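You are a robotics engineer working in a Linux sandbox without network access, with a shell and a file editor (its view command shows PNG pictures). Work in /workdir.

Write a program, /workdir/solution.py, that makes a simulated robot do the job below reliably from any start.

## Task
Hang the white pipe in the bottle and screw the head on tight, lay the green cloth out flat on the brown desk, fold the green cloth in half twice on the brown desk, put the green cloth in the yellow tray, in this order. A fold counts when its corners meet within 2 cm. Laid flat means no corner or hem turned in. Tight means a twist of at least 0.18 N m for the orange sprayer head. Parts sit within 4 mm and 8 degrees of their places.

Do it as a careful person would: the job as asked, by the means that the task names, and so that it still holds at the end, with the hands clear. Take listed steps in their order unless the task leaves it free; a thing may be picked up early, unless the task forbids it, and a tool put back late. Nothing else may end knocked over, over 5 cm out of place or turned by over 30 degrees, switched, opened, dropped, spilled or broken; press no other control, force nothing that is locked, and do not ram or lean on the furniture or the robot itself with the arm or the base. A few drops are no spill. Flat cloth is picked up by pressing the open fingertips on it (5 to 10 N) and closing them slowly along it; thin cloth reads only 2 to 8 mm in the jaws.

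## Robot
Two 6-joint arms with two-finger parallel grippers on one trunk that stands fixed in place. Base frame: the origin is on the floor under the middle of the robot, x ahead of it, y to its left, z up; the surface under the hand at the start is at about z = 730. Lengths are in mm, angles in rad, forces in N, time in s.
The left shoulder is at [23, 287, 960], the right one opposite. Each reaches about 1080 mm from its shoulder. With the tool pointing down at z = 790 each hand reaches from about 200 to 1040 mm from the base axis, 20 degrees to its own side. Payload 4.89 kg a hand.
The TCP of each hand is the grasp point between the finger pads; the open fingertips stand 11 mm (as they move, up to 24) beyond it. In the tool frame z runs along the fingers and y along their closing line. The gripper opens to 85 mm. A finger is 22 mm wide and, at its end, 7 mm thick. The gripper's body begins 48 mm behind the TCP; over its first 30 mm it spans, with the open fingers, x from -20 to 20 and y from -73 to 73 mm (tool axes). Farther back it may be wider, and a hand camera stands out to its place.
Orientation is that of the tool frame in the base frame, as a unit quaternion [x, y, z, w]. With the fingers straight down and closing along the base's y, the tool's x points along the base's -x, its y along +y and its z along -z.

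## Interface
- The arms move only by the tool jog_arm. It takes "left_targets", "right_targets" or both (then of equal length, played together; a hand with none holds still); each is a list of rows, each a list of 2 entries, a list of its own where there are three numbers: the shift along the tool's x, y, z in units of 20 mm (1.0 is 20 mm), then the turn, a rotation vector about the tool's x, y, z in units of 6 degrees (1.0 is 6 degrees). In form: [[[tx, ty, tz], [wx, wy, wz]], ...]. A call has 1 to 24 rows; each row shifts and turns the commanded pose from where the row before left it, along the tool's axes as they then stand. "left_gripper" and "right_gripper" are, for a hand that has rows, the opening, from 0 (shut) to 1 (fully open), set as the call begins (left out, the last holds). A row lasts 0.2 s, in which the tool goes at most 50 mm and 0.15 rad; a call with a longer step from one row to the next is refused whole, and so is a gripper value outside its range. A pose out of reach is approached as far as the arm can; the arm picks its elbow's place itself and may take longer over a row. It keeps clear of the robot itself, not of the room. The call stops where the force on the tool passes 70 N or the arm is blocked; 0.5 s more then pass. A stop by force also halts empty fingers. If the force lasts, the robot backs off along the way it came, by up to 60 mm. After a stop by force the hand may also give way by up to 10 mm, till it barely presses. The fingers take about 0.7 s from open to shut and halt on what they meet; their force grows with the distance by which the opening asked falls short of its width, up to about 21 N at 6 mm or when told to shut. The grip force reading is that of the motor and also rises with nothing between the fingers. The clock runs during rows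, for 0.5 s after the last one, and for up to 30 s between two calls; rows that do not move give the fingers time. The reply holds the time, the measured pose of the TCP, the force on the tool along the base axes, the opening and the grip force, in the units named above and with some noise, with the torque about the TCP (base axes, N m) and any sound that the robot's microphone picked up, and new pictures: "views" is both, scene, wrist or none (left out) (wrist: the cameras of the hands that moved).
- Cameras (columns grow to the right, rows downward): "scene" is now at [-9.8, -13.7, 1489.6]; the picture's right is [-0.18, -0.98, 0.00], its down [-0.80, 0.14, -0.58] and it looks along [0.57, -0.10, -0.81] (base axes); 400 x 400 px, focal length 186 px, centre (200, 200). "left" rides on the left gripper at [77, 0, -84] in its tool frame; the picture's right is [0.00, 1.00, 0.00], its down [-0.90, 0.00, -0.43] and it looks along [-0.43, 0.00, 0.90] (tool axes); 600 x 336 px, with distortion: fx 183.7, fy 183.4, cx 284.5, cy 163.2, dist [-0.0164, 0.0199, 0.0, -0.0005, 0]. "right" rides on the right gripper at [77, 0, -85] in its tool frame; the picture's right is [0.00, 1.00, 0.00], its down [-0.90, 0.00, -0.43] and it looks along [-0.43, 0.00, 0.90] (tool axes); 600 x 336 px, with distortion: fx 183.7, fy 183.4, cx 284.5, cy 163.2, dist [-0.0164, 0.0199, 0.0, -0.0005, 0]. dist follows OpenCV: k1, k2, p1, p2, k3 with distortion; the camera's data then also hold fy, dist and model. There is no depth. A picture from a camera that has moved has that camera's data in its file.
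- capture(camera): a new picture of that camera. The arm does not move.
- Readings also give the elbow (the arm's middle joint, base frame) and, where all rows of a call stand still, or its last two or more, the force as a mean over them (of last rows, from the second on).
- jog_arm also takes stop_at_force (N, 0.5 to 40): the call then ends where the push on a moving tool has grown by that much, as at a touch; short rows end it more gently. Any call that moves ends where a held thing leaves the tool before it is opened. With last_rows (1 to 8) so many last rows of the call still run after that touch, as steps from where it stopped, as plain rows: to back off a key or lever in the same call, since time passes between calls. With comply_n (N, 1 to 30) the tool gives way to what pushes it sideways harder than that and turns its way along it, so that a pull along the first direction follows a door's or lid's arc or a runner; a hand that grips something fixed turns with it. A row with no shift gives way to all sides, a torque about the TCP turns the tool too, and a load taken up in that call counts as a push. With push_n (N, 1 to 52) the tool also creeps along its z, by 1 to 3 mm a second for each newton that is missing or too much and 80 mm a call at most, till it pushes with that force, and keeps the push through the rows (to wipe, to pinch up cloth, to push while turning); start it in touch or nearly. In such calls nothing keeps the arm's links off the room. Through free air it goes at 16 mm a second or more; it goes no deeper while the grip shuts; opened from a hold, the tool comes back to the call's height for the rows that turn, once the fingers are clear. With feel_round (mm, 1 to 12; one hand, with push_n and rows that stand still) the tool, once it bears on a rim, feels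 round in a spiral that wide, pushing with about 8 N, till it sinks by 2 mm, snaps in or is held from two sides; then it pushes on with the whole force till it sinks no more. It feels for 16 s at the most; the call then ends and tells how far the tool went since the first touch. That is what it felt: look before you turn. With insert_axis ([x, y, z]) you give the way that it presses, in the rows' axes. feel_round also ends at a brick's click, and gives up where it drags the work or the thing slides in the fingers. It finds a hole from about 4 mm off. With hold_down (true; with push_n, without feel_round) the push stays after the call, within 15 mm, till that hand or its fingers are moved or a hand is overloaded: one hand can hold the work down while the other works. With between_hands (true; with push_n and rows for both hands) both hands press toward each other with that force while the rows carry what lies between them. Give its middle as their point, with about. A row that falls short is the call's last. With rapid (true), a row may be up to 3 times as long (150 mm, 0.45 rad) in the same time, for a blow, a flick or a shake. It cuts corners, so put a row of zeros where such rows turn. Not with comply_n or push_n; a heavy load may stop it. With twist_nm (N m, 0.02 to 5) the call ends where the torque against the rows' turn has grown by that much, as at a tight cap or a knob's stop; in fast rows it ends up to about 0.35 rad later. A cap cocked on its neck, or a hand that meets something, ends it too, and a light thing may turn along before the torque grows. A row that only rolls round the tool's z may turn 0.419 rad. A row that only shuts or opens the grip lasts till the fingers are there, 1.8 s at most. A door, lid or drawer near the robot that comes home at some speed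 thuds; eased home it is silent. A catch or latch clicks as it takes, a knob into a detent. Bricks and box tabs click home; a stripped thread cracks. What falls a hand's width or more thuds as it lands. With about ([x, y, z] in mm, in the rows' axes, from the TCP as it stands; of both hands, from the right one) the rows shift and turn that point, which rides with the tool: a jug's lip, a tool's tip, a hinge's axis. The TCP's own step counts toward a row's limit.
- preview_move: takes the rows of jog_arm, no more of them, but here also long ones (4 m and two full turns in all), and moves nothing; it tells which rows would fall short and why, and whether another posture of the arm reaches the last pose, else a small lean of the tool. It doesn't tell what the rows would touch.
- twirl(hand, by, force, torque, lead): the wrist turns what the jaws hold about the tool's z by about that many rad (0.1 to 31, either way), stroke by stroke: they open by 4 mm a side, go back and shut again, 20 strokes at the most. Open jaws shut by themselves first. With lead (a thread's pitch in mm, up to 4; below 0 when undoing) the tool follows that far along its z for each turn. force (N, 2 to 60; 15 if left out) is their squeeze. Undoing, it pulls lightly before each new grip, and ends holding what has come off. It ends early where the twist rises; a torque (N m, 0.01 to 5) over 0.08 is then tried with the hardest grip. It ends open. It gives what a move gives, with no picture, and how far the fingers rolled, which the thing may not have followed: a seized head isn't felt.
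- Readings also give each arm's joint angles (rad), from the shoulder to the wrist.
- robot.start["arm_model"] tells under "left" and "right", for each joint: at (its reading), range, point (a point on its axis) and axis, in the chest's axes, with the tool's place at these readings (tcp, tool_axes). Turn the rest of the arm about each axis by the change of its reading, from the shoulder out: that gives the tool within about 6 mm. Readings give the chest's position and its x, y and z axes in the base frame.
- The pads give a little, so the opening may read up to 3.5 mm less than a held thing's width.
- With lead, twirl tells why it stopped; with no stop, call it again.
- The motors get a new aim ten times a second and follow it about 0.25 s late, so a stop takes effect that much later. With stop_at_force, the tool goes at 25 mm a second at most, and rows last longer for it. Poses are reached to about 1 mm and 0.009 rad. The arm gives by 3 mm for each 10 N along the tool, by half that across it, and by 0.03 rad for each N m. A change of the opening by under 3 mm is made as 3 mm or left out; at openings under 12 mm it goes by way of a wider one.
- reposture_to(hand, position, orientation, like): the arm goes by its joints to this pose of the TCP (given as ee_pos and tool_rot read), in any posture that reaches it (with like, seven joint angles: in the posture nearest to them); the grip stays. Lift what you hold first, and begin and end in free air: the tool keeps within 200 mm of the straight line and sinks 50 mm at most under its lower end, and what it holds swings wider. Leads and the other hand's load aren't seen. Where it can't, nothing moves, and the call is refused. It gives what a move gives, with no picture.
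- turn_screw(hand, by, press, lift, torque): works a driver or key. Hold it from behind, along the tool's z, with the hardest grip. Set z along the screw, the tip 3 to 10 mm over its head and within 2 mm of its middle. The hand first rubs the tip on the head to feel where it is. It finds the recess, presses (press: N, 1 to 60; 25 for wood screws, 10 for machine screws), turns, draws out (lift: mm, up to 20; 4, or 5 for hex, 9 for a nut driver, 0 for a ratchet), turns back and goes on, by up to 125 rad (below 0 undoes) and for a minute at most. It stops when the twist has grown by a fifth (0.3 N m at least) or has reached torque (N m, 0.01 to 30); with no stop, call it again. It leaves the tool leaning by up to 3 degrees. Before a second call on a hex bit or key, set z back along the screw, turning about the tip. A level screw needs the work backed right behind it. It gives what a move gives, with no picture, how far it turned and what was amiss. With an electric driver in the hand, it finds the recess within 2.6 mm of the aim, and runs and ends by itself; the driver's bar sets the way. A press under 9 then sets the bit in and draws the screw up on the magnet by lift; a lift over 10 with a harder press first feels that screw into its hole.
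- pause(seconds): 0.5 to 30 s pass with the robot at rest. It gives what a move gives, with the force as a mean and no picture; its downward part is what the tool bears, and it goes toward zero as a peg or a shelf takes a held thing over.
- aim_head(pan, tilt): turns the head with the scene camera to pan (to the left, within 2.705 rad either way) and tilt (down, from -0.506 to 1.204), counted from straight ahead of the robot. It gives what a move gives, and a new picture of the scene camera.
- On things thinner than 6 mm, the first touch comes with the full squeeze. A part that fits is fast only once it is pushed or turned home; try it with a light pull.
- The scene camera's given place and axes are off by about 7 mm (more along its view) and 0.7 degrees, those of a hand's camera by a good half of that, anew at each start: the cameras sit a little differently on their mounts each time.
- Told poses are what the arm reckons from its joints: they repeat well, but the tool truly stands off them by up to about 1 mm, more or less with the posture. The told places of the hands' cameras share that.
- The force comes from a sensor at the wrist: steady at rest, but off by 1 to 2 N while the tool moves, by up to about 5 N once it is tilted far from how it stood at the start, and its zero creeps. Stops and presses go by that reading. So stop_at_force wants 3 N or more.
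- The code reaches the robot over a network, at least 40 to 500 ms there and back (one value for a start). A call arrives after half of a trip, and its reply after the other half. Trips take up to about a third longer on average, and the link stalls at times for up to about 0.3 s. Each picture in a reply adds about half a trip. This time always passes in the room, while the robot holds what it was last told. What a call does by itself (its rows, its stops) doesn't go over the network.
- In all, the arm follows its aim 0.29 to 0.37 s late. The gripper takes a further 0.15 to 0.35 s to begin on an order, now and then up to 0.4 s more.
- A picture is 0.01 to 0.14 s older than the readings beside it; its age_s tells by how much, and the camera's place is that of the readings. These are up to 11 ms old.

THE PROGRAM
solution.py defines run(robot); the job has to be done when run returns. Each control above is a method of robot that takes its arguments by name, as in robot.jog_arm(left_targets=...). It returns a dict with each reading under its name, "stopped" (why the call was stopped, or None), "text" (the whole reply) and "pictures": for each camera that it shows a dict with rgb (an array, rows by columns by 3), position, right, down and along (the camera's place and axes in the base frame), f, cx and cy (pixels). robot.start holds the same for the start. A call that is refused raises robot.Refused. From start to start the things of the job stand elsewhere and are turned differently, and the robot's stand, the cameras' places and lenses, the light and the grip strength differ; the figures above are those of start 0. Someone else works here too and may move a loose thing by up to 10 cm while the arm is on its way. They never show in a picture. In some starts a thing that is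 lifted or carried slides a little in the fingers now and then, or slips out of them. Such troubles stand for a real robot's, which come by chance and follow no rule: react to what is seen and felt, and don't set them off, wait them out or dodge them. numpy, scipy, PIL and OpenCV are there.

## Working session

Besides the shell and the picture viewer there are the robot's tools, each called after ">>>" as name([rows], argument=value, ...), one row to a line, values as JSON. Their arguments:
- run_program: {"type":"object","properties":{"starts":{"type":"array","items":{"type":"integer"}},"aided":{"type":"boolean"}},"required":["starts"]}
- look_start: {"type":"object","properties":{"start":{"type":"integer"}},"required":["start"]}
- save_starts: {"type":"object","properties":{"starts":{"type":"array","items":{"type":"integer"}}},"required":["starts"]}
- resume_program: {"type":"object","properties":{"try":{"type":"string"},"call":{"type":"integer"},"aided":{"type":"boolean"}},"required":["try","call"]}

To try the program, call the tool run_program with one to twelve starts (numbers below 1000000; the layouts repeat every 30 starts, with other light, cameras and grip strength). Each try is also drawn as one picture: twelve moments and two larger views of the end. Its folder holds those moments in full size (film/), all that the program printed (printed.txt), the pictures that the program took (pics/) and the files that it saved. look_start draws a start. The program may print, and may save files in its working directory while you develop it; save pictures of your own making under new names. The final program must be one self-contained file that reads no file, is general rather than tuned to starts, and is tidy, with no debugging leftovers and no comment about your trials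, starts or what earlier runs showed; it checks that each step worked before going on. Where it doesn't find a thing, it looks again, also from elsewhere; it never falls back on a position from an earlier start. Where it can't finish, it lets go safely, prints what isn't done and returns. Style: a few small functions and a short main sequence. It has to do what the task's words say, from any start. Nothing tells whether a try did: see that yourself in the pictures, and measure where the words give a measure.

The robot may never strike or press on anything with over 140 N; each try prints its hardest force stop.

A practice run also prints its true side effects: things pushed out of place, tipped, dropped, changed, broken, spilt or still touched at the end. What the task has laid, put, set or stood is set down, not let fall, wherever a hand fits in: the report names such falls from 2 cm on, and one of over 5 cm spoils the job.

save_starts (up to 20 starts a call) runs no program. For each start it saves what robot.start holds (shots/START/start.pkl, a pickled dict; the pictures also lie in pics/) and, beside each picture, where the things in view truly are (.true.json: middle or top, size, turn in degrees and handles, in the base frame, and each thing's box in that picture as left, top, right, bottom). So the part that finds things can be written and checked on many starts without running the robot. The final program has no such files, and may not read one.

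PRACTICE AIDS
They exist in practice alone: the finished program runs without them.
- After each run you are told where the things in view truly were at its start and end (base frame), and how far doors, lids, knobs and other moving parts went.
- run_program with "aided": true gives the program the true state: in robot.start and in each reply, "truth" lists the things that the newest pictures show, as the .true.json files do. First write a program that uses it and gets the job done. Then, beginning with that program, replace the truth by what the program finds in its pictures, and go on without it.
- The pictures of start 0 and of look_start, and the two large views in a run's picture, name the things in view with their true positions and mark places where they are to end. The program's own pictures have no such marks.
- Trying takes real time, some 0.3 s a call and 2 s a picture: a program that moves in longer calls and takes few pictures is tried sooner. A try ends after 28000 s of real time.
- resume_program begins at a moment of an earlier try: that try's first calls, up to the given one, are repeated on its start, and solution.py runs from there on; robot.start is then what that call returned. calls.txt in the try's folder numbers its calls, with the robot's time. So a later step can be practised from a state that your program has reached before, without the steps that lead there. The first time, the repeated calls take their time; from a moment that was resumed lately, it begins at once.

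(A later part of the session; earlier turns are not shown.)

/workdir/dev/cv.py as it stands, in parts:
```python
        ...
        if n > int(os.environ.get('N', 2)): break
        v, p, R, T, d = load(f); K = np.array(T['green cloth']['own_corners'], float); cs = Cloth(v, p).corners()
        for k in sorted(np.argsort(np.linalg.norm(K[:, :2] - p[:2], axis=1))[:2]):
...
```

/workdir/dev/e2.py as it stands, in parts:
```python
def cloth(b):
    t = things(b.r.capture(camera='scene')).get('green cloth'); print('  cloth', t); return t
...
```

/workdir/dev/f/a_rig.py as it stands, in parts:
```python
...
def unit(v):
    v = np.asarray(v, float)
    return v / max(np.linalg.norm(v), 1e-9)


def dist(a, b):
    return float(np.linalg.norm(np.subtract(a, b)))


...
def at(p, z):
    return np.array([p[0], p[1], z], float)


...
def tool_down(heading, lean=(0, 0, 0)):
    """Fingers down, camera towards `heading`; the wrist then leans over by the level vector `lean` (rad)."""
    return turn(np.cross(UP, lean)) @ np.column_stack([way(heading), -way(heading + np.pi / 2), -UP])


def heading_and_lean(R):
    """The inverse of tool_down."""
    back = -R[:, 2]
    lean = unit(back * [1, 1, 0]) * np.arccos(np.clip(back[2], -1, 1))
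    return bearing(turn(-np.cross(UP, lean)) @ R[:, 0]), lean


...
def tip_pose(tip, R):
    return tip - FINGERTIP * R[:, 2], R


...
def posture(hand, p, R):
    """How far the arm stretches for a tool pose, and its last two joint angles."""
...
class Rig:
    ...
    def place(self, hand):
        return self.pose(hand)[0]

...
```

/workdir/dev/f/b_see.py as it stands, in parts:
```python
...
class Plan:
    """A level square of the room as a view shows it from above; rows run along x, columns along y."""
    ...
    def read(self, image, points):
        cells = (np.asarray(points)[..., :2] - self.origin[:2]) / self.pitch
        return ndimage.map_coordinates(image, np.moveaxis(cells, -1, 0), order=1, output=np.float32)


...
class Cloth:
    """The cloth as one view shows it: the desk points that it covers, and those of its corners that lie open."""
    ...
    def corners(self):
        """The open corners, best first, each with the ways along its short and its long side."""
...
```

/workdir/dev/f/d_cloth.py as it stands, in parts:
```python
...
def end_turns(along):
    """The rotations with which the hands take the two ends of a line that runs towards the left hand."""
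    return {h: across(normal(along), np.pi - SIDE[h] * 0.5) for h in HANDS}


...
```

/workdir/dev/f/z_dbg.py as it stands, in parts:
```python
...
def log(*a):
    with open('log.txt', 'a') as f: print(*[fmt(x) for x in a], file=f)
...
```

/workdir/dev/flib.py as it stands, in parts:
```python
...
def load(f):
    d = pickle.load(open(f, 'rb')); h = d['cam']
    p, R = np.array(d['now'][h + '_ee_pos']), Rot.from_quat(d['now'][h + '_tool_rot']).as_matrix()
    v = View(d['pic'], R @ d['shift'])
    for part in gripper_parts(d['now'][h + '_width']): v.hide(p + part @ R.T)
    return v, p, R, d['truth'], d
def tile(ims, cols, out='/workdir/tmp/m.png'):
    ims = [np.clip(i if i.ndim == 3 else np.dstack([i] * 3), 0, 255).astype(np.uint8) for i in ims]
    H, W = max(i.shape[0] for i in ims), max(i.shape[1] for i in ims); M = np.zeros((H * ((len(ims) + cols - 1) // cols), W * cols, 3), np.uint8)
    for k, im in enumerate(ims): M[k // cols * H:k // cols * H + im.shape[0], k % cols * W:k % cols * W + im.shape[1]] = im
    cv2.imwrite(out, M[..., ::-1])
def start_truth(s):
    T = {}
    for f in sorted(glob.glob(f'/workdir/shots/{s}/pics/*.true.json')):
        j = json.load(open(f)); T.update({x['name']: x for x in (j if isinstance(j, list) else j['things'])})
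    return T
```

```bash
cd /workdir/dev; cat > /tmp/t1.py <<'E'
exec(open('/workdir/dev/flib.py').read())
for y in (180,230,280,330):
  for lean in (0,0.15,0.3):
    R=tool_down(np.pi/2*-1, -lean*Y)
    R2=end_turns(Y)['right']
    h=heading_and_lean(R2)[0]
    R=tool_down(h,-lean*Y)
    xs=[x for x in range(300,800,5) if posture('right',tip_pose(at([x,y],734),R)[0],R).stretch<810]
    print(y,lean,round(h,2),max(xs), np.round(posture('right',tip_pose(at([max(xs),y],734),R)[0],R),2))
for s in range(30):
    T=start_truth(s); d=T.get('brown desk')
    if d: print(s, np.round(d['top']), 'edge', round(d['top'][1]+600), 'front', round(d['top'][0]-413), 'tray', np.round(T['yellow tray']['centre'][:2]) if 'yellow tray' in T else None, 'cloth', np.round(T['green cloth']['centre'][:2]) if 'green cloth' in T else None)
E
python3 /tmp/t1.py; sed -n '/#217 /,/#256 /p' /workdir/runs/049_start217/log.txt | cut -c1-260 | tail -60
```

```text
180 0 -1.57 755 [809.4   1.6  -1. ]
180 0.15 -1.57 785 [807.2   1.4  -1.1]
180 0.3 -1.57 795 [792.1   1.3  -1.1]
230 0 -1.57 705 [806.9   1.6  -0.9]
230 0.15 -1.57 745 [808.4   1.4  -1. ]
230 0.3 -1.57 775 [806.5   1.3  -1. ]
280 0 -1.57 655 [810.    1.6  -0.8]
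280 0.15 -1.57 695 [807.1   1.4  -0.9]
280 0.3 -1.57 735 [809.    1.3  -0.9]
330 0 -1.57 590 [809.6   1.6  -0.8]
330 0.15 -1.57 640 [808.    1.5  -0.8]
330 0.3 -1.57 685 [809.1   1.3  -0.9]
0 [613. -95. 730.] edge 505 front 200 tray [ 566. -333.] cloth [594. 196.]
1 [ 713. -145.  730.] edge 455 front 300 tray [ 610. -319.] cloth [634. 144.]
2 [613. -45. 730.] edge 555 front 200 tray [ 494. -237.] cloth [540. 185.]
3 [663. -95. 730.] edge 505 front 250 tray [ 654. -332.] cloth [583. 212.]
4 [713.   5. 730.] edge 605 front 300 tray [ 714. -137.] cloth [713. 280.]
5 [ 713. -145.  730.] edge 455 front 300 tray [ 736. -268.] cloth [691. 148.]
6 [613. -45. 730.] edge 555 front 200 tray [ 496. -275.] cloth [584. 294.]
7 [663. -45. 730.] edge 555 front 250 tray [ 702. -382.] cloth [571. 212.]
8 [713. -45. 730.] edge 555 front 300 tray [ 615. -352.] cloth [707. 222.]
9 [613. -45. 730.] edge 555 front 200 tray [ 701. -391.] cloth [602. 219.]
10 [663.   5. 730.] edge 605 front 250 tray [ 537. -391.] cloth [635. 299.]
11 [663.   5. 730.] edge 605 front 250 tray [ 593. -291.] cloth [595. 271.]
12 [713. -45. 730.] edge 555 front 300 tray [ 597. -373.] cloth [639. 293.]
13 [ 613. -145.  730.] edge 455 front 200 tray None cloth [632. 118.]
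14 [713.   5. 730.] edge 605 front 300 tray [ 743. -255.] cloth [648. 342.]
15 [713.   5. 730.] edge 605 front 300 tray [ 674. -363.] cloth [657. 351.]
16 [663. -95. 730.] edge 505 front 250 tray [ 570. -306.] cloth [589. 209.]
17 [663. -95. 730.] edge 505 front 250 tray [ 772. -436.] cloth [645. 240.]
18 [713.   5. 730.] edge 605 front 300 tray [ 745. -169.] cloth [617. 284.]
19 [ 713. -145.  730.] edge 455 front 300 tray [ 624. -290.] cloth [713. 117.]
20 [713. -45. 730.] edge 555 front 300 tray [ 615. -417.] cloth [683. 246.]
21 [713. -45. 730.] edge 555 front 300 tray [ 717. -378.] cloth [615. 275.]
22 [613. -45. 730.] edge 555 front 200 tray [ 521. -328.] cloth [502. 239.]
23 [663.   5. 730.] edge 605 front 250 tray [ 629. -204.] cloth [662. 330.]
24 [663. -45. 730.] edge 555 front 250 tray [ 614. -397.] cloth [652. 204.]
25 [663. -95. 730.] edge 505 front 250 tray [ 704. -354.] cloth [691. 235.]
26 [613. -45. 730.] edge 555 front 200 tray [ 654. -403.] cloth [582. 201.]
27 [ 663. -145.  730.] edge 455 front 250 tray [ 576. -377.] cloth [584. 170.]
28 [713. -95. 730.] edge 505 front 300 tray [ 595. -305.] cloth [624. 182.]
29 [613.   5. 730.] edge 605 front 200 tray [ 717. -254.] cloth [563. 337.]
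      = cloth [[413, 8, 731], [685, 32, 732], [655, 343, 731], [382, 315, 731]] 0.99 top 739
#219 t447 drag<tug<lay_flat  l [650.9, 299.3, 843.5] F[0, 0, 0] Tz-0.01 w0.0 g26 r [661.6, 62.4, 843.6] F[-2, 0, 0] Tz0.01 w0.0 g26
      = cloth [[413, 8, 731], [685, 33, 732], [654, 343, 731], [382, 315, 731]] 0.99 top 739
#220 t450 park<find_cloth<lay_flat  r [399.1, -139.4, 1099.3] F[-1, 1, 0] Tz0.02 w0.0 g26
#221 t452 survey<find_cloth<lay_flat {'left_gripper': 1.0} l [588.5, 170.2, 1072.1] F[0, 1, 0] Tz0.02 w85.1 g0
#222 capture left survey<find_cloth<lay_flat
! [274x308 g11 a92] o99
#223 t456 inspect_corners<smooth_corners<lay_flat {'left_gripper': 1.0, 'right_gripper': 1.0} l [518.2, 326.6, 880.5] F[0, 0, 0] Tz0.01 w85.1 g0 r [548.9, 14.9, 880.7] F[-2, 0, 0] Tz0.03 w85.1 g0
#224 capture left inspect_corners<smooth_corners<lay_flat
#225 capture right inspect_corners<smooth_corners<lay_flat
! fits 79 86 76 85 in 1 -5 5 -1 sides 280 277 308 313 true 273 273 308 311 413 412 z 1 1 1 2
#226 t461 touch_down<press<smooth_corners {'left_gripper': 0.0, 'right_gripper': 0.0} l [396.1, 293.8, 776.3] F[0, 0, 0] Tz0.00 w0.0 g29 r [426.6, 28.7, 776.3] F[-2, 1, 0] Tz0.03 w0.0 g28
#227 t463 touch_down<press<smooth_corners {'stop_at_force': 4} l [396.2, 293.6, 755.9] F[1, 0, 1] Tz0.00 w0.0 g29 stopped in row 8 (left hand): the force on the tool changed by as much as was asked; the commanded pose now lies on the row's line, as far along a
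      = cloth [[413, 8, 731], [685, 33, 732], [654, 343, 731], [381, 315, 731]] 0.99 top 739
#228 t465 touch_down<press<smooth_corners {'stop_at_force': 4} r [427.1, 28.6, 755.5] F[-1, 0, 1] Tz0.03 w0.0 g27 stopped in row 8 (right hand): the force on the tool changed by as much as was asked; the commanded pose now lies on the row's line, as far along 
      = cloth [[414, 7, 731], [685, 33, 732], [654, 343, 731], [381, 315, 731]] 0.99 top 737
#229 t467 press<smooth_corners<lay_flat {'push_n': 8} l [396.4, 293.6, 755.9] F[1, 0, 3] Tz0.00 w0.0 g29 r [427.2, 28.7, 755.2] F[-2, 0, 8] Tz0.03 w0.0 g28
#230 t468 press<smooth_corners<lay_flat  l [396.3, 293.6, 812.0] F[0, 0, 0] Tz-0.03 w0.0 g28 r [427.0, 28.4, 811.6] F[-1, 1, -1] Tz0.02 w0.0 g27
      = cloth [[414, 7, 731], [685, 33, 732], [654, 343, 731], [382, 315, 731]] 0.99 top 737
#231 t471 touch_down<press<smooth_corners {'left_gripper': 0.0, 'right_gripper': 0.0} l [637.7, 320.6, 777.1] F[0, 0, 0] Tz0.01 w0.0 g30 r [666.2, 50.4, 777.5] F[-1, 1, 1] Tz0.03 w0.0 g28
#232 t473 touch_down<press<smooth_corners {'stop_at_force': 4} l [638.1, 319.8, 755.6] F[0, 0, 2] Tz0.00 w0.0 g29 stopped in row 8 (left hand): the force on the tool changed by as much as was asked; the commanded pose now lies on the row's line, as far along a
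      = cloth [[414, 7, 731], [685, 33, 732], [655, 343, 731], [382, 315, 731]] 0.99 top 737
#233 t476 touch_down<press<smooth_corners {'stop_at_force': 4} r [666.4, 50.5, 755.2] F[-1, 1, 1] Tz0.03 w0.0 g28 stopped in row 8 (right hand): the force on the tool changed by as much as was asked; the commanded pose now lies on the row's line, as far along 
#234 t477 press<smooth_corners<lay_flat {'push_n': 8} l [638.2, 319.8, 755.3] F[-2, 0, 9] Tz0.00 w0.0 g29 r [666.5, 50.6, 754.9] F[-2, 0, 8] Tz0.04 w0.0 g28
#235 t478 press<smooth_corners<lay_flat  l [637.9, 319.9, 811.1] F[0, 1, 0] Tz-0.01 w0.0 g30 r [666.7, 50.5, 811.2] F[-1, 1, -1] Tz0.02 w0.0 g28
#236 t480 inspect_corners<smooth_corners<lay_flat {'left_gripper': 1.0, 'right_gripper': 1.0} l [518.1, 327.2, 880.0] F[1, 0, 0] Tz-0.01 w84.7 g0 r [547.8, 14.0, 880.2] F[-1, 1, 0] Tz0.02 w85.1 g0
#237 capture left inspect_corners<smooth_corners<lay_flat
#238 capture right inspect_corners<smooth_corners<lay_flat
! fits 81 86 76 84 in 0 -5 5 0 sides 281 277 309 312 true 274 272 309 311 413 413 z 1 1 1 2
! |
#239 t484 touch_down<pinch<fold_lengthwise {'left_gripper': 0.61, 'right_gripper': 0.61} l [516.8, 312.3, 777.4] F[0, 0, 0] Tz0.00 w52.1 g0 r [548.3, 34.9, 777.0] F[-1, 1, 0] Tz0.04 w52.1 g0
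#240 t487 touch_down<pinch<fold_lengthwise {'stop_at_force': 4} l [516.9, 311.4, 752.3] F[0, 1, 2] Tz0.00 w52.1 g0 stopped in row 9 (left hand): the force on the tool changed by as much as was asked; the commanded pose now lies on the row's line, as far along 
#241 t489 touch_down<pinch<fold_lengthwise {'stop_at_force': 4} r [548.0, 35.0, 752.0] F[-1, 1, 1] Tz0.03 w52.1 g1 stopped in row 9 (right hand): the force on the tool changed by as much as was asked; the commanded pose now lies on the row's line, as far along
#242 t496 pinch<fold_lengthwise<put_away_cloth {'push_n': 7, 'left_gripper': 0.0, 'right_gripper': 0.0} l [516.9, 311.2, 755.3] F[-3, 0, 16] Tz0.00 w2.3 g36 r [548.5, 35.0, 755.2] F[0, 2, 6] Tz0.02 w2.7 g11
      = cloth [[434, 4, 731], [665, 29, 732], [633, 343, 731], [401, 318, 731]] 0.87 top 748
#243 t497 pinch<fold_lengthwise<put_away_cloth {'left_gripper': 0.0, 'right_gripper': 0.0} l [517.5, 311.1, 760.4] F[0, 0, 0] Tz-0.01 w2.3 g36 r [547.7, 35.1, 758.7] F[-2, 0, 0] Tz0.01 w2.7 g12
      = cloth [[432, 5, 731], [666, 30, 732], [634, 343, 731], [399, 316, 731]] 0.87 top 752
! p2.3,2.7
#244 t502 hold_up<fling<fold_lengthwise  l [433.5, 560.7, 909.1] F[0, 0, 0] Tz0.01 w2.3 g36 r [434.3, 298.8, 908.2] F[-2, 0, 0] Tz0.03 w2.7 g12
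      = cloth [[429, 274, 768], [451, 278, 768], [451, 581, 766], [442, 580, 769]] 0.15 top 901
#245 t503 hold_up<fling<fold_lengthwise {'stop_at_force': 3} l [435.6, 570.7, 908.0] F[0, 0, 1] Tz0.03 w2.3 g36 r [435.7, 289.3, 908.4] F[-2, 1, 0] Tz0.03 w2.7 g12
      = cloth [[424, 273, 765], [444, 274, 765], [448, 587, 762], [440, 587, 766]] 0.11 top 901
#246 t505 fling<fold_lengthwise<put_away_cloth {'rapid': 1} l [581.1, 570.0, 790.4] F[0, 0, 0] Tz0.02 w2.3 g36 r [579.6, 288.6, 790.1] F[-2, 1, 0] Tz0.06 w2.7 g12
      = cloth [[472, 275, 733], [476, 275, 731], [485, 586, 712], [483, 584, 714]] 0.42 top 783
#247 t507 fling<fold_lengthwise<put_away_cloth  l [610.6, 571.2, 757.9] F[-1, 1, 0] Tz0.01 w2.3 g36 r [610.9, 289.7, 759.4] F[-1, 2, 0] Tz0.04 w2.7 g11
      = cloth [[488, 276, 733], [492, 277, 731], [498, 586, 709], [496, 584, 711]] 0.47 top 752
! S282
#248 t508 let_go<fold_lengthwise<put_away_cloth {'left_gripper': 0.41, 'right_gripper': 0.41} l [610.5, 571.2, 758.1] F[-1, 1, 0] Tz0.00 w35.3 g0 r [610.8, 289.4, 758.3] F[-1, 1, 0] Tz0.03 w35.0 g0
      = cloth [[488, 276, 733], [492, 277, 731], [497, 565, 698], [496, 577, 705]] 0.48 top 740
#249 t510 let_go<fold_lengthwise<put_away_cloth  l [610.0, 571.0, 848.5] F[0, 0, 0] Tz-0.02 w35.3 g0 r [611.2, 290.0, 849.4] F[-2, 0, -1] Tz0.02 w35.0 g0
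      = cloth [[488, 276, 733], [492, 277, 731], [497, 566, 698], [495, 576, 705]] 0.48 top 739
#250 t514 park<fold_lengthwise<put_away_cloth  r [402.0, -141.5, 1099.3] F[-2, 0, 0] Tz0.02 w35.0 g0
#251 t518 survey<fold_lengthwise<put_away_cloth {'left_gripper': 1.0} l [600.6, 460.5, 932.9] F[0, 1, 0] Tz0.03 w85.1 g0
#252 capture left survey<fold_lengthwise<put_away_cloth
! F1 4/12 [138x291 g17] over13
! AGAIN the first fold came out uneven
#253 t520 grip<clear_hands<put_away_cloth {'left_gripper': 0.59} l [600.6, 460.7, 932.9] F[0, 1, 0] Tz0.03 w50.5 g0
#254 t521 withdraw<clear_hands<put_away_cloth  l [610.4, 460.8, 981.9] F[0, 0, 1] Tz-0.02 w50.5 g0
#255 t522 clear_hands<put_away_cloth  l [610.2, 460.5, 983.7] F[0, 1, 0] Tz0.01 w50.5 g0
#256 t524 park<clear_hands<put_away_cloth  l [430.5, 481.0, 1099.5] F[1, 0, 0] Tz-0.02 w50.5 g0
```

```bash
cd /workdir/dev; cat > /tmp/t2.py <<'E'
exec(open('/workdir/dev/flib.py').read())
rows=[]
for r in sorted(glob.glob('/workdir/runs/049_start*')):
    s=r.split('start')[1]
    for f in sorted(glob.glob(r+'/c*.pkl'), key=lambda f: int(f.split('/c')[-1][:-4])):
        d=pickle.load(open(f,'rb'))
        if not d['who'].startswith('inspect'): continue
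        v,p,R,T,d=load(f)
        if 'green cloth' not in T: continue
        K=np.array(T['green cloth']['own_corners'],float)
        for k in sorted(np.argsort(np.linalg.norm(K[:,:2]-p[:2],axis=1))[:2]):
            D=sorted(dist(K[k][:2],K[j][:2]) for j in range(4) if j!=k)
            rows.append((s,int(f.split('/c')[-1][:-4]),k,D,K[k,2]-730,f))
pickle.dump(rows,open('/workdir/tmp/crows.pkl','wb'))
print(len(rows))
rows.sort(key=lambda r: r[3][0]+r[3][1]+r[3][2])
seen=set(); ims=[]
for s,n,k,D,z,f in rows:
    if (s,k,n//40) in seen: continue
    seen.add((s,k,n//40))
    if len(ims)>=24: break
    v,p,R,T,d=load(f); K=np.array(T['green cloth']['own_corners'],float)
    m=K[k]+18*unit(K.mean(0)-K[k]); P=Plan(v,m,50,732,0.45)
    im=np.ascontiguousarray(np.clip(P.rgb[::-1,::-1]*115/max(np.median(v.rgb),30),0,255).astype(np.uint8))
    px=lambda q:(int((m[1]+50-q[1])/.45),int((m[0]+50-q[0])/.45))
    cv2.circle(im,px(K[k]),2,(255,0,0),-1)
    cv2.putText(im,'%s/%d k%d %d %d %d z%d'%(s,n,k,*D,z),(2,12),0,.4,(255,255,255)); ims.append(im)
tile(ims,6)
E
python3 /tmp/t2.py
```

```text
416
```

View /workdir/tmp/m.png

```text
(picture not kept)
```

```bash
cd /workdir/dev; cat > /tmp/t3.py <<'E'
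exec(open('/workdir/dev/flib.py').read())
rows=pickle.load(open('/workdir/tmp/crows.pkl','rb'))
def notch(cloth, corner):
    """how far the outline falls short of the point where its two hems meet"""
    plan=cloth.plan
    pts=plan.place(np.argwhere(cloth.mask))
    u,v=((pts-corner.place)@s for s in corner.sides)
    near=(u<75)&(v<75)
    u,v=u[near],v[near]
    return (u+v).min()-u.min()-v.min()
out=[]; seen=set(); cache={}
for s,n,k,D,z,f in rows:
    if (s,k,n//12) in seen: continue
    seen.add((s,k,n//12))
    if f not in cache:
        v,p,R,T,d=load(f)
        try: c=Cloth(v,p); cache={f:(c,c.corners(),T)}
        except Trouble: continue
    c,cs,T=cache[f]; K=np.array(T['green cloth']['own_corners'],float)
    if not cs: continue
    b=min(cs,key=lambda q:dist(q.place,K[k]))
    if dist(b.place[:2],K[k][:2])>40: out.append((99,s,n,k,D,z,0,f)); continue
    out.append((notch(c,b),s,n,k,D,z,b.fit,f))
out.sort(key=lambda o:-o[0])
pickle.dump(out,open('/workdir/tmp/notch.pkl','wb'))
for o in out[:70]: print('%.0f %s/%d k%d %d %d %d z%d fit%d'%(o[0],o[1],o[2],o[3],*o[4],o[5],o[6]*100), end=' | ')
print(); print(np.percentile([o[0] for o in out],[10,25,50,75,90]), len(out))
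print('BAD:')
for o in out:
    if sum(o[4])<965: print('%.0f %s/%d k%d %d %d %d z%d fit%d'%(o[0],o[1],o[2],o[3],*o[4],o[5],o[6]*100), end=' | ')
E
time python3 /tmp/t3.py
```

```text
32 213/641 k3 259 311 394 z13 fit73 | 30 220/617 k3 247 304 393 z1 fit47 | 30 220/624 k3 249 304 393 z1 fit52 | 29 213/627 k3 260 312 395 z13 fit77 | 26 220/617 k2 247 306 403 z14 fit75 | 26 213/569 k3 257 308 394 z1 fit58 | 25 213/555 k3 259 308 394 z1 fit48 | 25 220/349 k3 262 306 389 z21 fit57 | 24 213/570 k1 268 309 394 z14 fit70 | 23 216/413 k0 270 311 418 z7 fit57 | 22 220/477 k3 259 297 379 z1 fit76 | 22 220/478 k1 264 306 379 z1 fit83 | 22 220/464 k3 259 296 376 z1 fit76 | 22 216/407 k3 269 303 403 z23 fit65 | 22 213/196 k3 266 313 409 z1 fit57 | 21 220/394 k3 269 301 392 z20 fit70 | 21 216/420 k0 270 311 418 z7 fit58 | 21 220/624 k2 249 305 404 z13 fit76 | 20 217/294 k0 271 312 414 z1 fit66 | 20 220/465 k1 263 303 376 z1 fit79 | 20 220/941 k3 257 297 387 z1 fit54 | 20 221/196 k1 263 295 393 z1 fit76 | 20 215/197 k1 267 303 404 z9 fit82 | 20 213/405 k1 271 308 399 z15 fit76 | 20 216/406 k0 272 303 417 z6 fit67 | 20 221/437 k3 269 303 398 z1 fit59 | 20 212/235 k1 260 304 403 z24 fit74 | 20 220/682 k3 271 311 411 z1 fit71 | 19 213/628 k1 273 304 395 z5 fit62 | 19 216/330 k0 268 306 415 z7 fit64 | 19 220/408 k3 271 305 395 z19 fit72 | 19 220/401 k3 269 303 392 z20 fit67 | 19 219/312 k0 265 313 412 z12 fit77 | 19 213/556 k1 269 306 394 z14 fit75 | 18 212/248 k1 256 302 396 z17 fit79 | 18 215/204 k1 268 303 404 z9 fit82 | 18 215/273 k1 264 307 402 z12 fit79 | 18 220/927 k3 257 295 385 z1 fit58 | 18 221/189 k1 263 295 393 z1 fit77 | 18 213/487 k1 269 308 403 z16 fit76 | 18 220/994 k3 260 307 386 z17 fit82 | 18 216/413 k1 270 315 412 z6 fit82 | 18 213/189 k3 268 314 412 z1 fit58 | 18 213/412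 k1 271 308 399 z15 fit77 | 18 220/662 k3 269 310 408 z1 fit66 | 18 217/370 k0 273 313 416 z1 fit72 | 18 213/425 k1 273 308 399 z14 fit79 | 17 220/974 k3 249 302 379 z14 fit64 | 17 220/363 k3 265 308 393 z20 fit62 | 17 220/362 k1 267 304 393 z13 fit71 | 17 218/203 k0 269 309 410 z1 fit68 | 17 216/330 k1 268 309 404 z7 fit83 | 17 216/337 k0 270 308 418 z6 fit71 | 17 213/487 k0 269 308 416 z10 fit71 | 17 221/301 k1 268 310 407 z11 fit80 | 17 213/499 k3 271 308 401 z11 fit77 | 17 216/350 k0 270 310 418 z5 fit73 | 17 210/205 k2 271 303 403 z12 fit77 | 17 219/299 k0 263 309 409 z16 fit72 | 17 215/595 k2 270 293 411 z19 fit63 | 17 216/338 k3 272 308 404 z18 fit73 | 16 216/331 k3 272 306 404 z18 fit74 | 16 221/209 k1 264 298 398 z1 fit81 | 16 221/314 k1 269 310 407 z11 fit81 | 16 213/500 k1 270 308 401 z15 fit78 | 16 215/217 k1 267 303 405 z9 fit84 | 16 216/420 k1 270 315 412 z6 fit83 | 16 221/301 k0 268 309 414 z12 fit75 | 16 215/286 k1 264 307 404 z11 fit81 | 16 210/275 k0 269 309 406 z15 fit64 | 
[ 7.9  9.6 11.4 14.8 18.1] 368
BAD:
30 220/617 k3 247 304 393 z1 fit47 | 30 220/624 k3 249 304 393 z1 fit52 | 26 220/617 k2 247 306 403 z14 fit75 | 26 213/569 k3 257 308 394 z1 fit58 | 25 213/555 k3 259 308 394 z1 fit48 | 25 220/349 k3 262 306 389 z21 fit57 | 22 220/477 k3 259 297 379 z1 fit76 | 22 220/478 k1 264 306 379 z1 fit83 | 22 220/464 k3 259 296 376 z1 fit76 | 21 220/394 k3 269 301 392 z20 fit70 | 21 220/624 k2 249 305 404 z13 fit76 | 20 220/465 k1 263 303 376 z1 fit79 | 20 220/941 k3 257 297 387 z1 fit54 | 20 221/196 k1 263 295 393 z1 fit76 | 18 212/248 k1 256 302 396 z17 fit79 | 18 220/927 k3 257 295 385 z1 fit58 | 18 221/189 k1 263 295 393 z1 fit77 | 18 220/994 k3 260 307 386 z17 fit82 | 17 220/974 k3 249 302 379 z14 fit64 | 17 220/362 k1 267 304 393 z13 fit71 | 16 221/209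 k1 264 298 398 z1 fit81 | 15 220/993 k1 262 302 386 z8 fit75 | 15 220/973 k1 262 301 379 z8 fit73 | 14 220/974 k2 249 301 410 z18 fit70 | 14 215/594 k1 269 293 399 z7 fit81 | 14 220/630 k1 265 305 393 z1 fit85 | 12 220/348 k1 267 306 389 z13 fit83 | 12 220/616 k1 265 306 393 z1 fit84 | 12 220/393 k1 262 309 392 z15 fit77 | 10 220/926 k1 268 310 385 z3 fit84 | 
real	1m53.616s
user	1m51.238s
sys	0m2.484s
```

```bash
cd /workdir/dev; cat > hist.py <<'E'
#!/usr/bin/env python3
"""hist.py run [starts]: which own corner each pinch took, and the diagonals at each flat survey"""
import sys,glob,re,json,numpy as np
for r in sorted(glob.glob(f'/workdir/runs/{sys.argv[1]}_start*'), key=lambda r: int(r.split('start')[1])):
    s=r.split('start')[1]
    if len(sys.argv)>2 and s not in sys.argv[2].split(','): continue
    K=None; out=[]; pend=[]; K0=None
    for l in open(r+'/log.txt'):
        m=re.search(r'cloth (\[\[.*?\]\]) ([\d.]+)',l)
        if m and l.strip().startswith('='): K=np.array(json.loads(m.group(1)),float)
        if l.startswith('#') and ' pinch<' in l and 'push_n' in l and K is not None and 'fold_l' not in l:
            for h,p in re.findall(r' ([lr]) (\[[^\]]*\]) F',l):
                p=np.array(json.loads(p)); k=np.argmin(np.linalg.norm(K[:,:2]-p[:2],axis=1)); pend.append('%s%d(%d)'%(h,k,np.linalg.norm(K[k,:2]-p[:2])))
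        if l.startswith('! p') and not l.startswith('! pd') and pend: out.append(''.join(pend)+':'+l[3:].strip()); pend=[]
        if l.startswith('! S'): out.append('S')
        if l.startswith('! ['):
            t=l[2:].strip()
            if int(t.split(' o')[-1] or 0)>=93: out.append('{%s d%d/%d z%s}'%(t.split()[1],np.linalg.norm((K[0]-K[2])[:2]),np.linalg.norm((K[1]-K[3])[:2]),','.join(str(int(z-730)) for z in K[:,2])))
        if l.startswith('! |'): out.append('FOLD')
        if l.startswith('! brush'): out.append('brush')
    print(s,' '.join(out)); print()
E
python3 hist.py 049 | cut -c1-1400
```

```text
210 l3(24):2.8 r1(71):2.8 S r0(25):1.9 S {g17 d390/395 z11,5,19,1} {g12 d402/408 z10,5,12,1} brush FOLD S l3(21):2.5 r1(17):1.9 S {g14 d401/409 z16,1,5,1} {g11 d406/416 z15,1,4,1} brush FOLD S l2(23):2.5 r1(17):1.6 S {g13 d408/408 z16,1,3,1} {g11 d412/415 z16,1,2,1} FOLD S

211 

212 l3(21):4.0 r1(56):3.5 S r0(25):2.9 S l1(22):10.8 r0(24):2.9 S {g28 d413/353 z1,1,1,1} {g29 d417/357 z1,1,1,1} l2(29):2.4 r3(26):2.4 S {g25 d410/379 z6,35,16,7} {g9 d414/403 z6,24,14,7} FOLD S l3(28):2.4 r1(10):2.0 S {g13 d410/401 z2,15,2,7} {g10 d418/408 z2,16,1,6} FOLD S l3(26):2.4 r1(8):2.0 S {g10 d416/403 z2,15,1,5} {g9 d420/407 z2,15,1,5} FOLD S
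Traceback (most recent call last):
  File "/workdir/dev/hist.py", line 18, in <module>
    if int(t.split(' o')[-1] or 0)>=93: out.append('{%s d%d/%d z%s}'%(t.split()[1],np.linalg.norm((K[0]-K[2])[:2]),np.linalg.norm((K[1]-K[3])[:2]),','.join(str(int(z-730)) for z in K[:,2])))
       ~~~^^^^^^^^^^^^^^^^^^^^^^^^
ValueError: invalid literal for int() with base 10: '[136x178 g20] 49:6/139 49:196/96 K5/1'
```

```bash
cd /workdir/dev; sed -i "s/if l.startswith('! \['):/if l.startswith('! [') and '] o' in l:/" hist.py; python3 hist.py 049 213,215,216,217,218,219,220,221 | cut -c1-1500; python3 s.py 049 f 213 | cut -c1-1500
```

```text
213 l3(22):2.9 r1(70):2.9 S r2(22):2.9 S {g19 d408/398 z9,1,1,1} {g14 d413/412 z5,1,1,1} brush brush l0(24):2.9 r1(26):2.4 S {g26 d412/360 z4,1,1,1} {g25 d417/367 z4,2,1,1} l0(25):2.4 r1(22):3.2 S l3(11):2.9 r2(26):2.9 S {g16 d400/385 z8,1,1,24} {g23 d415/381 z6,1,2,20} l0(23):2.4 r2(72):2.9 S r1(20):2.4 S {g23 d404/375 z1,1,1,10} {g23 d415/389 z1,1,1,12} l3(18):4.0 r2(25):2.4 S {g22 d417/388 z1,1,1,11} {g24 d420/392 z1,1,1,12} l3(18):3.2 r2(26):2.9 S l0(23):2.9 r1(22):2.9 S {g18 d415/392 z9,11,1,5} {g13 d420/399 z6,15,1,9} brush FOLD S l3(14):13.1 r1(15):3.2 S {g14 d412/397 z13,14,1,6} {g14 d416/403 z10,16,1,10} FOLD S l3(19):3.5 r1(16):2.4 S {g16 d416/394 z10,14,1,1} brush brush l2(29):2.4 r1(17):2.4 S {g24 d414/391 z1,3,13,13} {g21 d416/394 z1,3,13,13} l2(24):1.9 r1(22):11.5 S {g18 d418/394 z1,5,9,13} {g18 d419/395 z2,5,9,13} brush brush l3(28):1.9 r1(50):2.4 S r2(25):2.4 S {g14 d404/408 z4,2,4,2} {g14 d409/413 z3,1,4,2} FOLD S

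215 l3(24):2.4 r1(70):1.9 S r0(26):3.1 S {g12 d405/391 z7,11,1,2} {g14 d409/404 z8,9,1,1} brush FOLD S l3(23):2.4 r1(12):2.4 S {g11 d409/391 z5,12,1,1} {g12 d415/402 z1,12,1,1} FOLD S l2(25):2.9 r1(13):2.9 S l3(88):2.9 r0(49):2.9 S r2(21):0.0 r0(37):0.0 r1(22):4.1 S l3(66):3.1 r1(44):1.9 S l3(76):2.4 r1(95):2.4 S l2(25):2.4 r1(10):9.1 S {g23 d414/387 z8,5,1,11} {g22 d417/393 z6,6,1,9} l3(26):2.4 r0(17):2.4 S l2(27):2.4 r1(40):1.9 S {g25 d397/381 z10,10,20,1} {g25 d410/391 z10,10,14,1} l2(24):3.1 r3(55):1.9 S r3(26):2.9 S {g21 d393/393 z2,5,20,1} {g21 d411/399 z1,7,19,1} brush FOLD S

216 l3(25):2.5 r1(107):2.5 S r0(24):2.5 S l3(34):2.8 r2(30):2.5 S l0(24):2.5 r1(22):2.8 S l3(22):1.6 r2(25):1.9 S {g15 d406/406 z9,11,1,10} {g12 d413/410 z8,11,3,11} brush FOLD S l1(22):2.5 r3(13):1.6 S {g36 d409/386 z8,7,1,17} {g14 d415/404 z7,7,1,18} brush FOLD S l1(20):2.5 r3(13):1.6 S {g11 d414/402 z8,6,1,23} {g11 d417/403 z6,6,1,23} brush brush l1(26):2.5 r2(25):2.8 S l1(21):4.0 r2(16):3.1 S l0(26):2.5 r2(59):4.3 S r3(24):2.5 S {g30 d364/412 z1,5,10,1} l1(24):1.6 r2(18):1.6 S {g11 d412/412 z2,8,10,1} {g11 d413/412 z1,8,10,1} FOLD S

217 l3(25):2.3 r0(102):3.0 S r0(25):1.5 S {g19 d402/395 z1,2,1,1} {g11 d412/413 z1,2,1,1} FOLD S l3(24):2.7 r1(15):2.3 S {g11 d405/407 z1,1,1,1} {g11 d414/416 z1,1,1,1} brush FOLD S l3(26):2.3 r1(15):2.3 S {g11 d411/409 z1,1,1,1} {g9 d416/416 z1,1,1,1} FOLD S

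218 l3(25):2.4 r1(66):2.9 S r0(25):2.4 S {g14 d395/400 z1,6,14,1} {g12 d410/412 z1,6,10,1} brush FOLD S l3(21):2.4 r1(13):2.4 S {g10 d409/408 z1,4,3,2} {g10 d415/415 z1,4,3,1} FOLD S l2(20):2.4 r1(9):2.4 S {g18 d399/404 z1,3,5,2} {g11 d416/415 z1,3,3,1} FOLD S

219 l3(26):2.4 r1(66):2.4 S r0(21):2.4 S {g12 d405/414 z14,1,8,1} brush brush l2(25):1.9 r1(22):2.4 S {g10 d409/408 z11,2,9,2} {g8 d414/413 z12,1,7,1} FOLD S l3(21):2.4 r1(16):1.9 S {g22 d401/383 z18,1,4,1} {g10 d409/414 z16,1,2,1} FOLD S l3(22):2.4 r0(17):2.4 S l3(87):2.4 r1(45):1.9 S r0(86):2.4 S l2(19):3.1 r1(20):1.6 S l3(20):1.9 r0(24):2.4 S {g24 d405/370 z18,1,1,1} {g24 d411/369 z16,1,1,1} l3(21):2.4 r0(17):2.4 S {g30 d404/366 z12,1,1,1} {g25 d410/370 z16,1,1,1} l2(24):5.2 r0(69):1.9 S r3(24):2.4 S l1(10):2.9 r0(28):2.4 S {g14 d404/391 z1,1,1,7} {g13 d417/406 z2,1,1,3} FOLD S

220 l3(30):3.2 r1(65):4.0 S r2(39):0.0 r1(77):8.4 S r2(38):0.0 r1(19):2.4 S r1(46):2.4 S l2(24):2.4 r1(7):2.4 S l2(22):2.4 r1(0):2.8 S l3(6):2.0 r0(19):2.8 S {g26 d415/371 z1,19,8,11} {g21 d419/382 z1,18,8,15} l2(25):1.6 r1(32):2.4 S r3(16):2.4 S {g16 d415/391 z2,13,11,16} {g14 d419/389 z2,13,9,21} brush brush l1(16):2.4 r0(30):2.0 S {g16 d411/383 z2,16,6,21} {g13 d416/392 z6,15,6,20} brush brush l2(23):2.4 r3(14):2.0 S l1(17):2.8 r0(25):2.4 S {g16 d418/376 z1,1,6,1} FOLD S l3(19):2.4 r1(12):2.4 S l3(35):3.6 r0(25):0.0 l2(23):2.4 r1(17):2.4 S {g20 d410/386 z1,1,1,1} l3(15):3.6 r1(85):2.0 S r2(24):2.0 S {g20 d398/384 z1,1,14,3} {g18 d403/393 z1,1,14,1} brush brush l0(26):2.4 r1(24):2.4 S {g14 d409/389 z8,1,6,1} {g11 d413/408 z7,1,5,1} brush FOLD S l0(20):3.2 r3(15):2.4 S l0(103):1.6 r3(16):2.4 S l1(32):3.6 r3(19):2.0 S r3(81):2.8 S l0(25):2.4 r2(19):2.0 S r2(23):2.4 S l0(81):2.4 r3(53):2.4 S r2(24):2.4 S l0(19):2.4 r3(13):2.8 S {g15 d416/385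 z5,3,4,1} brush brush l1(24):2.0 r2(24):2.4 S {g23 d405/369 z5,8,19,17} {g15 d410/379 z4,8,18,14} brush FOLD S

221 l3(25):10.7 r1(40):4.3 S r2(25):2.3 S {g16 d414/393 z1,1,1,14} brush FOLD S l1(13):2.9 r2(17):2.0 S {g41 d413/352 z12,3,1,3} l0(14):2.3 r3(21):9.6 S {g13 d406/403 z17,11,3,7} {g11 d408/407 z16,11,4,7} brush FOLD S l1(12):2.3 r2(23):2.3 S l0(22):1.7 r3(26):2.0 S {g12 d415/400 z3,1,1,1} {g11 d418/405 z3,1,1,1} brush brush l0(17):2.3 r3(21):2.3 S {g16 d410/385 z6,1,1,1} {g14 d416/398 z4,1,1,1} brush FOLD S

213: |#425 p2.9,2.9 S282 F1 10/23 [138x306 g17] over19 err -2,-9 0,-6 w12.0 AGAIN the strip's end did not come between the jaws#444 |#500 p2.9,2.9 S282 F1 9/20 [140x294 g18] over13 AGAIN the first fold came out uneven#514 |#711 p2.9,3.2 S282 F1 8/18 [136x302 g19] over19 err 3,-2 5,-5 w2.4 F2 max210 25/-21/8 -125/83/7 48/-31/1 51/-29/1 t42 P max210 25/-21/8 -125/83/6 48/-31/1 51/-29/1 t41 [136x178 g20] 49:6/139 49:196/96 K5/1 AGAIN the second fold came out uneven#740
```

```bash
cd /workdir/dev; N=1 python3 v.py 049 5 'survey<take_tip' - 160 410 40 290 1.05
```

```text
(no output)
```

View /workdir/tmp/m.png

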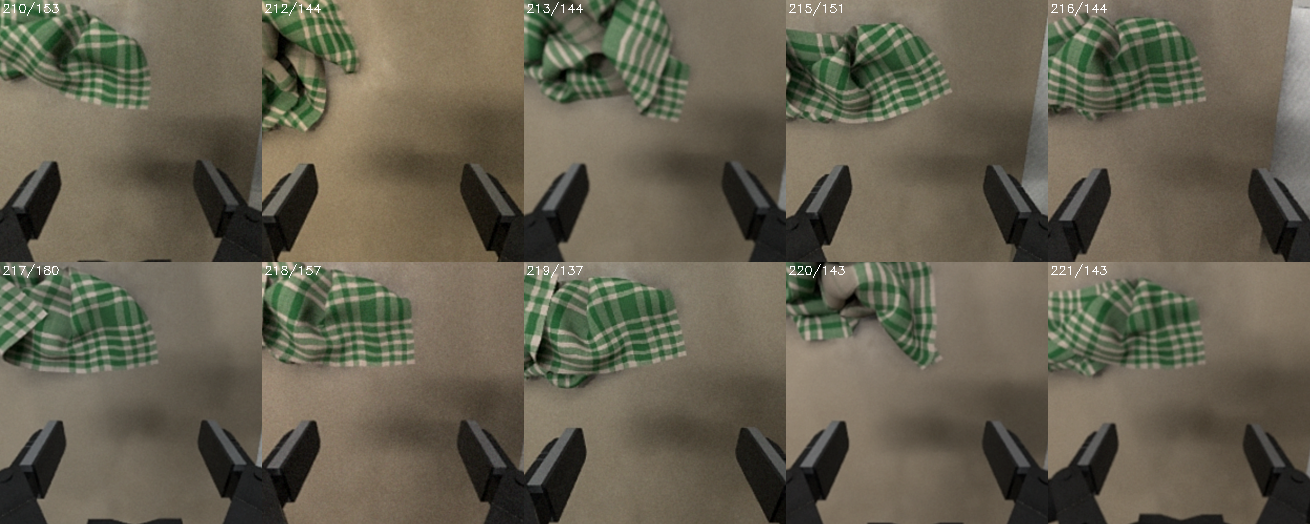

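```bash
cd /workdir/dev; cat > /tmp/t4.py <<'E'
exec(open('/workdir/dev/flib.py').read())
import re
for r in sorted(glob.glob('/workdir/runs/049_start*')):
    s=r.split('start')[1]
    L=open(r+'/log.txt').read().split('\n')
    for f in sorted(glob.glob(r+'/c*.pkl'), key=lambda f: int(f.split('/c')[-1][:-4])):
        d=pickle.load(open(f,'rb'))
        if not d['who'].startswith('survey<take_tip'): continue
        n=int(f.split('/c')[-1][:-4])
        v,p,R,T,d=load(f); K=np.array(T['green cloth']['own_corners'],float)
        i=next(i for i,l in enumerate(L) if l.startswith('#%d '%n))
        blk=L[i:i+12]
        if '! clean' not in blk: continue
        pl=next(l for l in blk if ' pinch<' in l); P=np.array(json.loads(re.search(r' l (\[[^\]]*\])',pl).group(1)))
        w=next(l for l in blk if l.startswith('! p'))
        c=min(Cloth(v,P).corners(),key=lambda c:dist(c.place,P)); k=np.argmin(np.linalg.norm(K-P,axis=1))
        print(s,n,'k',k,'fit %.2f'%c.fit,'along(long) %.0f across %.0f'%((P-K[k])@c.sides[1],(P-K[k])@c.sides[0]),'z',K[k,2],w, re.search(r'F\[.*',pl).group(0))
E
python3 /tmp/t4.py
```

```text
210 153 k 3 fit 0.69 along(long) 17 across 17 z 732.0 ! p2.8 F[-2, 0, 7] Tz-0.02 w2.8 g9
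213 144 k 3 fit 0.75 along(long) 18 across 15 z 732.0 ! p2.9 F[-1, 0, 6] Tz0.01 w2.9 g20
213 290 k 0 fit 0.83 along(long) 17 across 17 z 732.0 ! p2.4 F[1, 0, 6] Tz0.01 w2.4 g18
213 651 k 3 fit 0.78 along(long) 27 across 3 z 740.0 ! p1.9 F[1, 1, 7] Tz0.00 w1.9 g21
215 151 k 3 fit 0.77 along(long) 18 across 16 z 732.0 ! p2.4 F[-1, -1, 8] Tz-0.01 w2.4 g29
215 339 k 3 fit 0.84 along(long) 17 across 86 z 731.0 ! p2.9 F[2, 0, 1] Tz-0.01 w2.9 g29
215 449 k 3 fit 0.65 along(long) 16 across -75 z 731.0 ! p2.4 F[2, -1, 8] Tz0.00 w2.4 g29
215 548 k 2 fit 0.77 along(long) 17 across 17 z 738.0 ! p3.1 F[-1, 0, 7] Tz-0.01 w3.1 g11
216 144 k 3 fit 0.84 along(long) 18 across 17 z 732.0 ! p2.5 F[1, -1, 8] Tz-0.01 w2.5 g40
216 464 k 0 fit 0.66 along(long) 17 across -20 z 731.0 ! p2.5 F[-1, -1, 6] Tz-0.02 w2.5 g41
217 180 k 3 fit 0.77 along(long) 18 across 17 z 732.0 ! p2.3 F[0, 0, 7] Tz-0.01 w2.3 g36
218 157 k 3 fit 0.85 along(long) 20 across 15 z 732.0 ! p2.4 F[1, 0, 7] Tz-0.02 w2.4 g34
219 137 k 3 fit 0.87 along(long) 19 across 17 z 732.0 ! p2.4 F[-2, 0, 7] Tz-0.02 w2.4 g36
219 365 k 3 fit 0.69 along(long) 25 across -84 z 731.0 ! p2.4 F[0, 0, 3] Tz0.01 w2.4 g36
219 476 k 2 fit 0.86 along(long) 17 across 17 z 731.0 ! p5.2 F[-1, 0, 7] Tz-0.01 w5.2 g7
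220 302 k 2 fit 0.87 along(long) 19 across 16 z 737.0 ! p1.6 F[-1, 0, 9] Tz-0.01 w1.6 g30
220 570 k 3 fit 0.73 along(long) 15 across 1 z 731.0 ! p3.6 F[0, 0, 7] Tz0.01 w4.4 g9
220 737 k 0 fit 0.74 along(long) 11 across -103 z 738.0 ! p1.6 F[-1, 0, 7] Tz0.02 w1.6 g31
221 143 k 3 fit 0.82 along(long) 20 across 16 z 732.0 ! p10.7 F[-1, 0, 7] Tz-0.07 w10.7 g25
```

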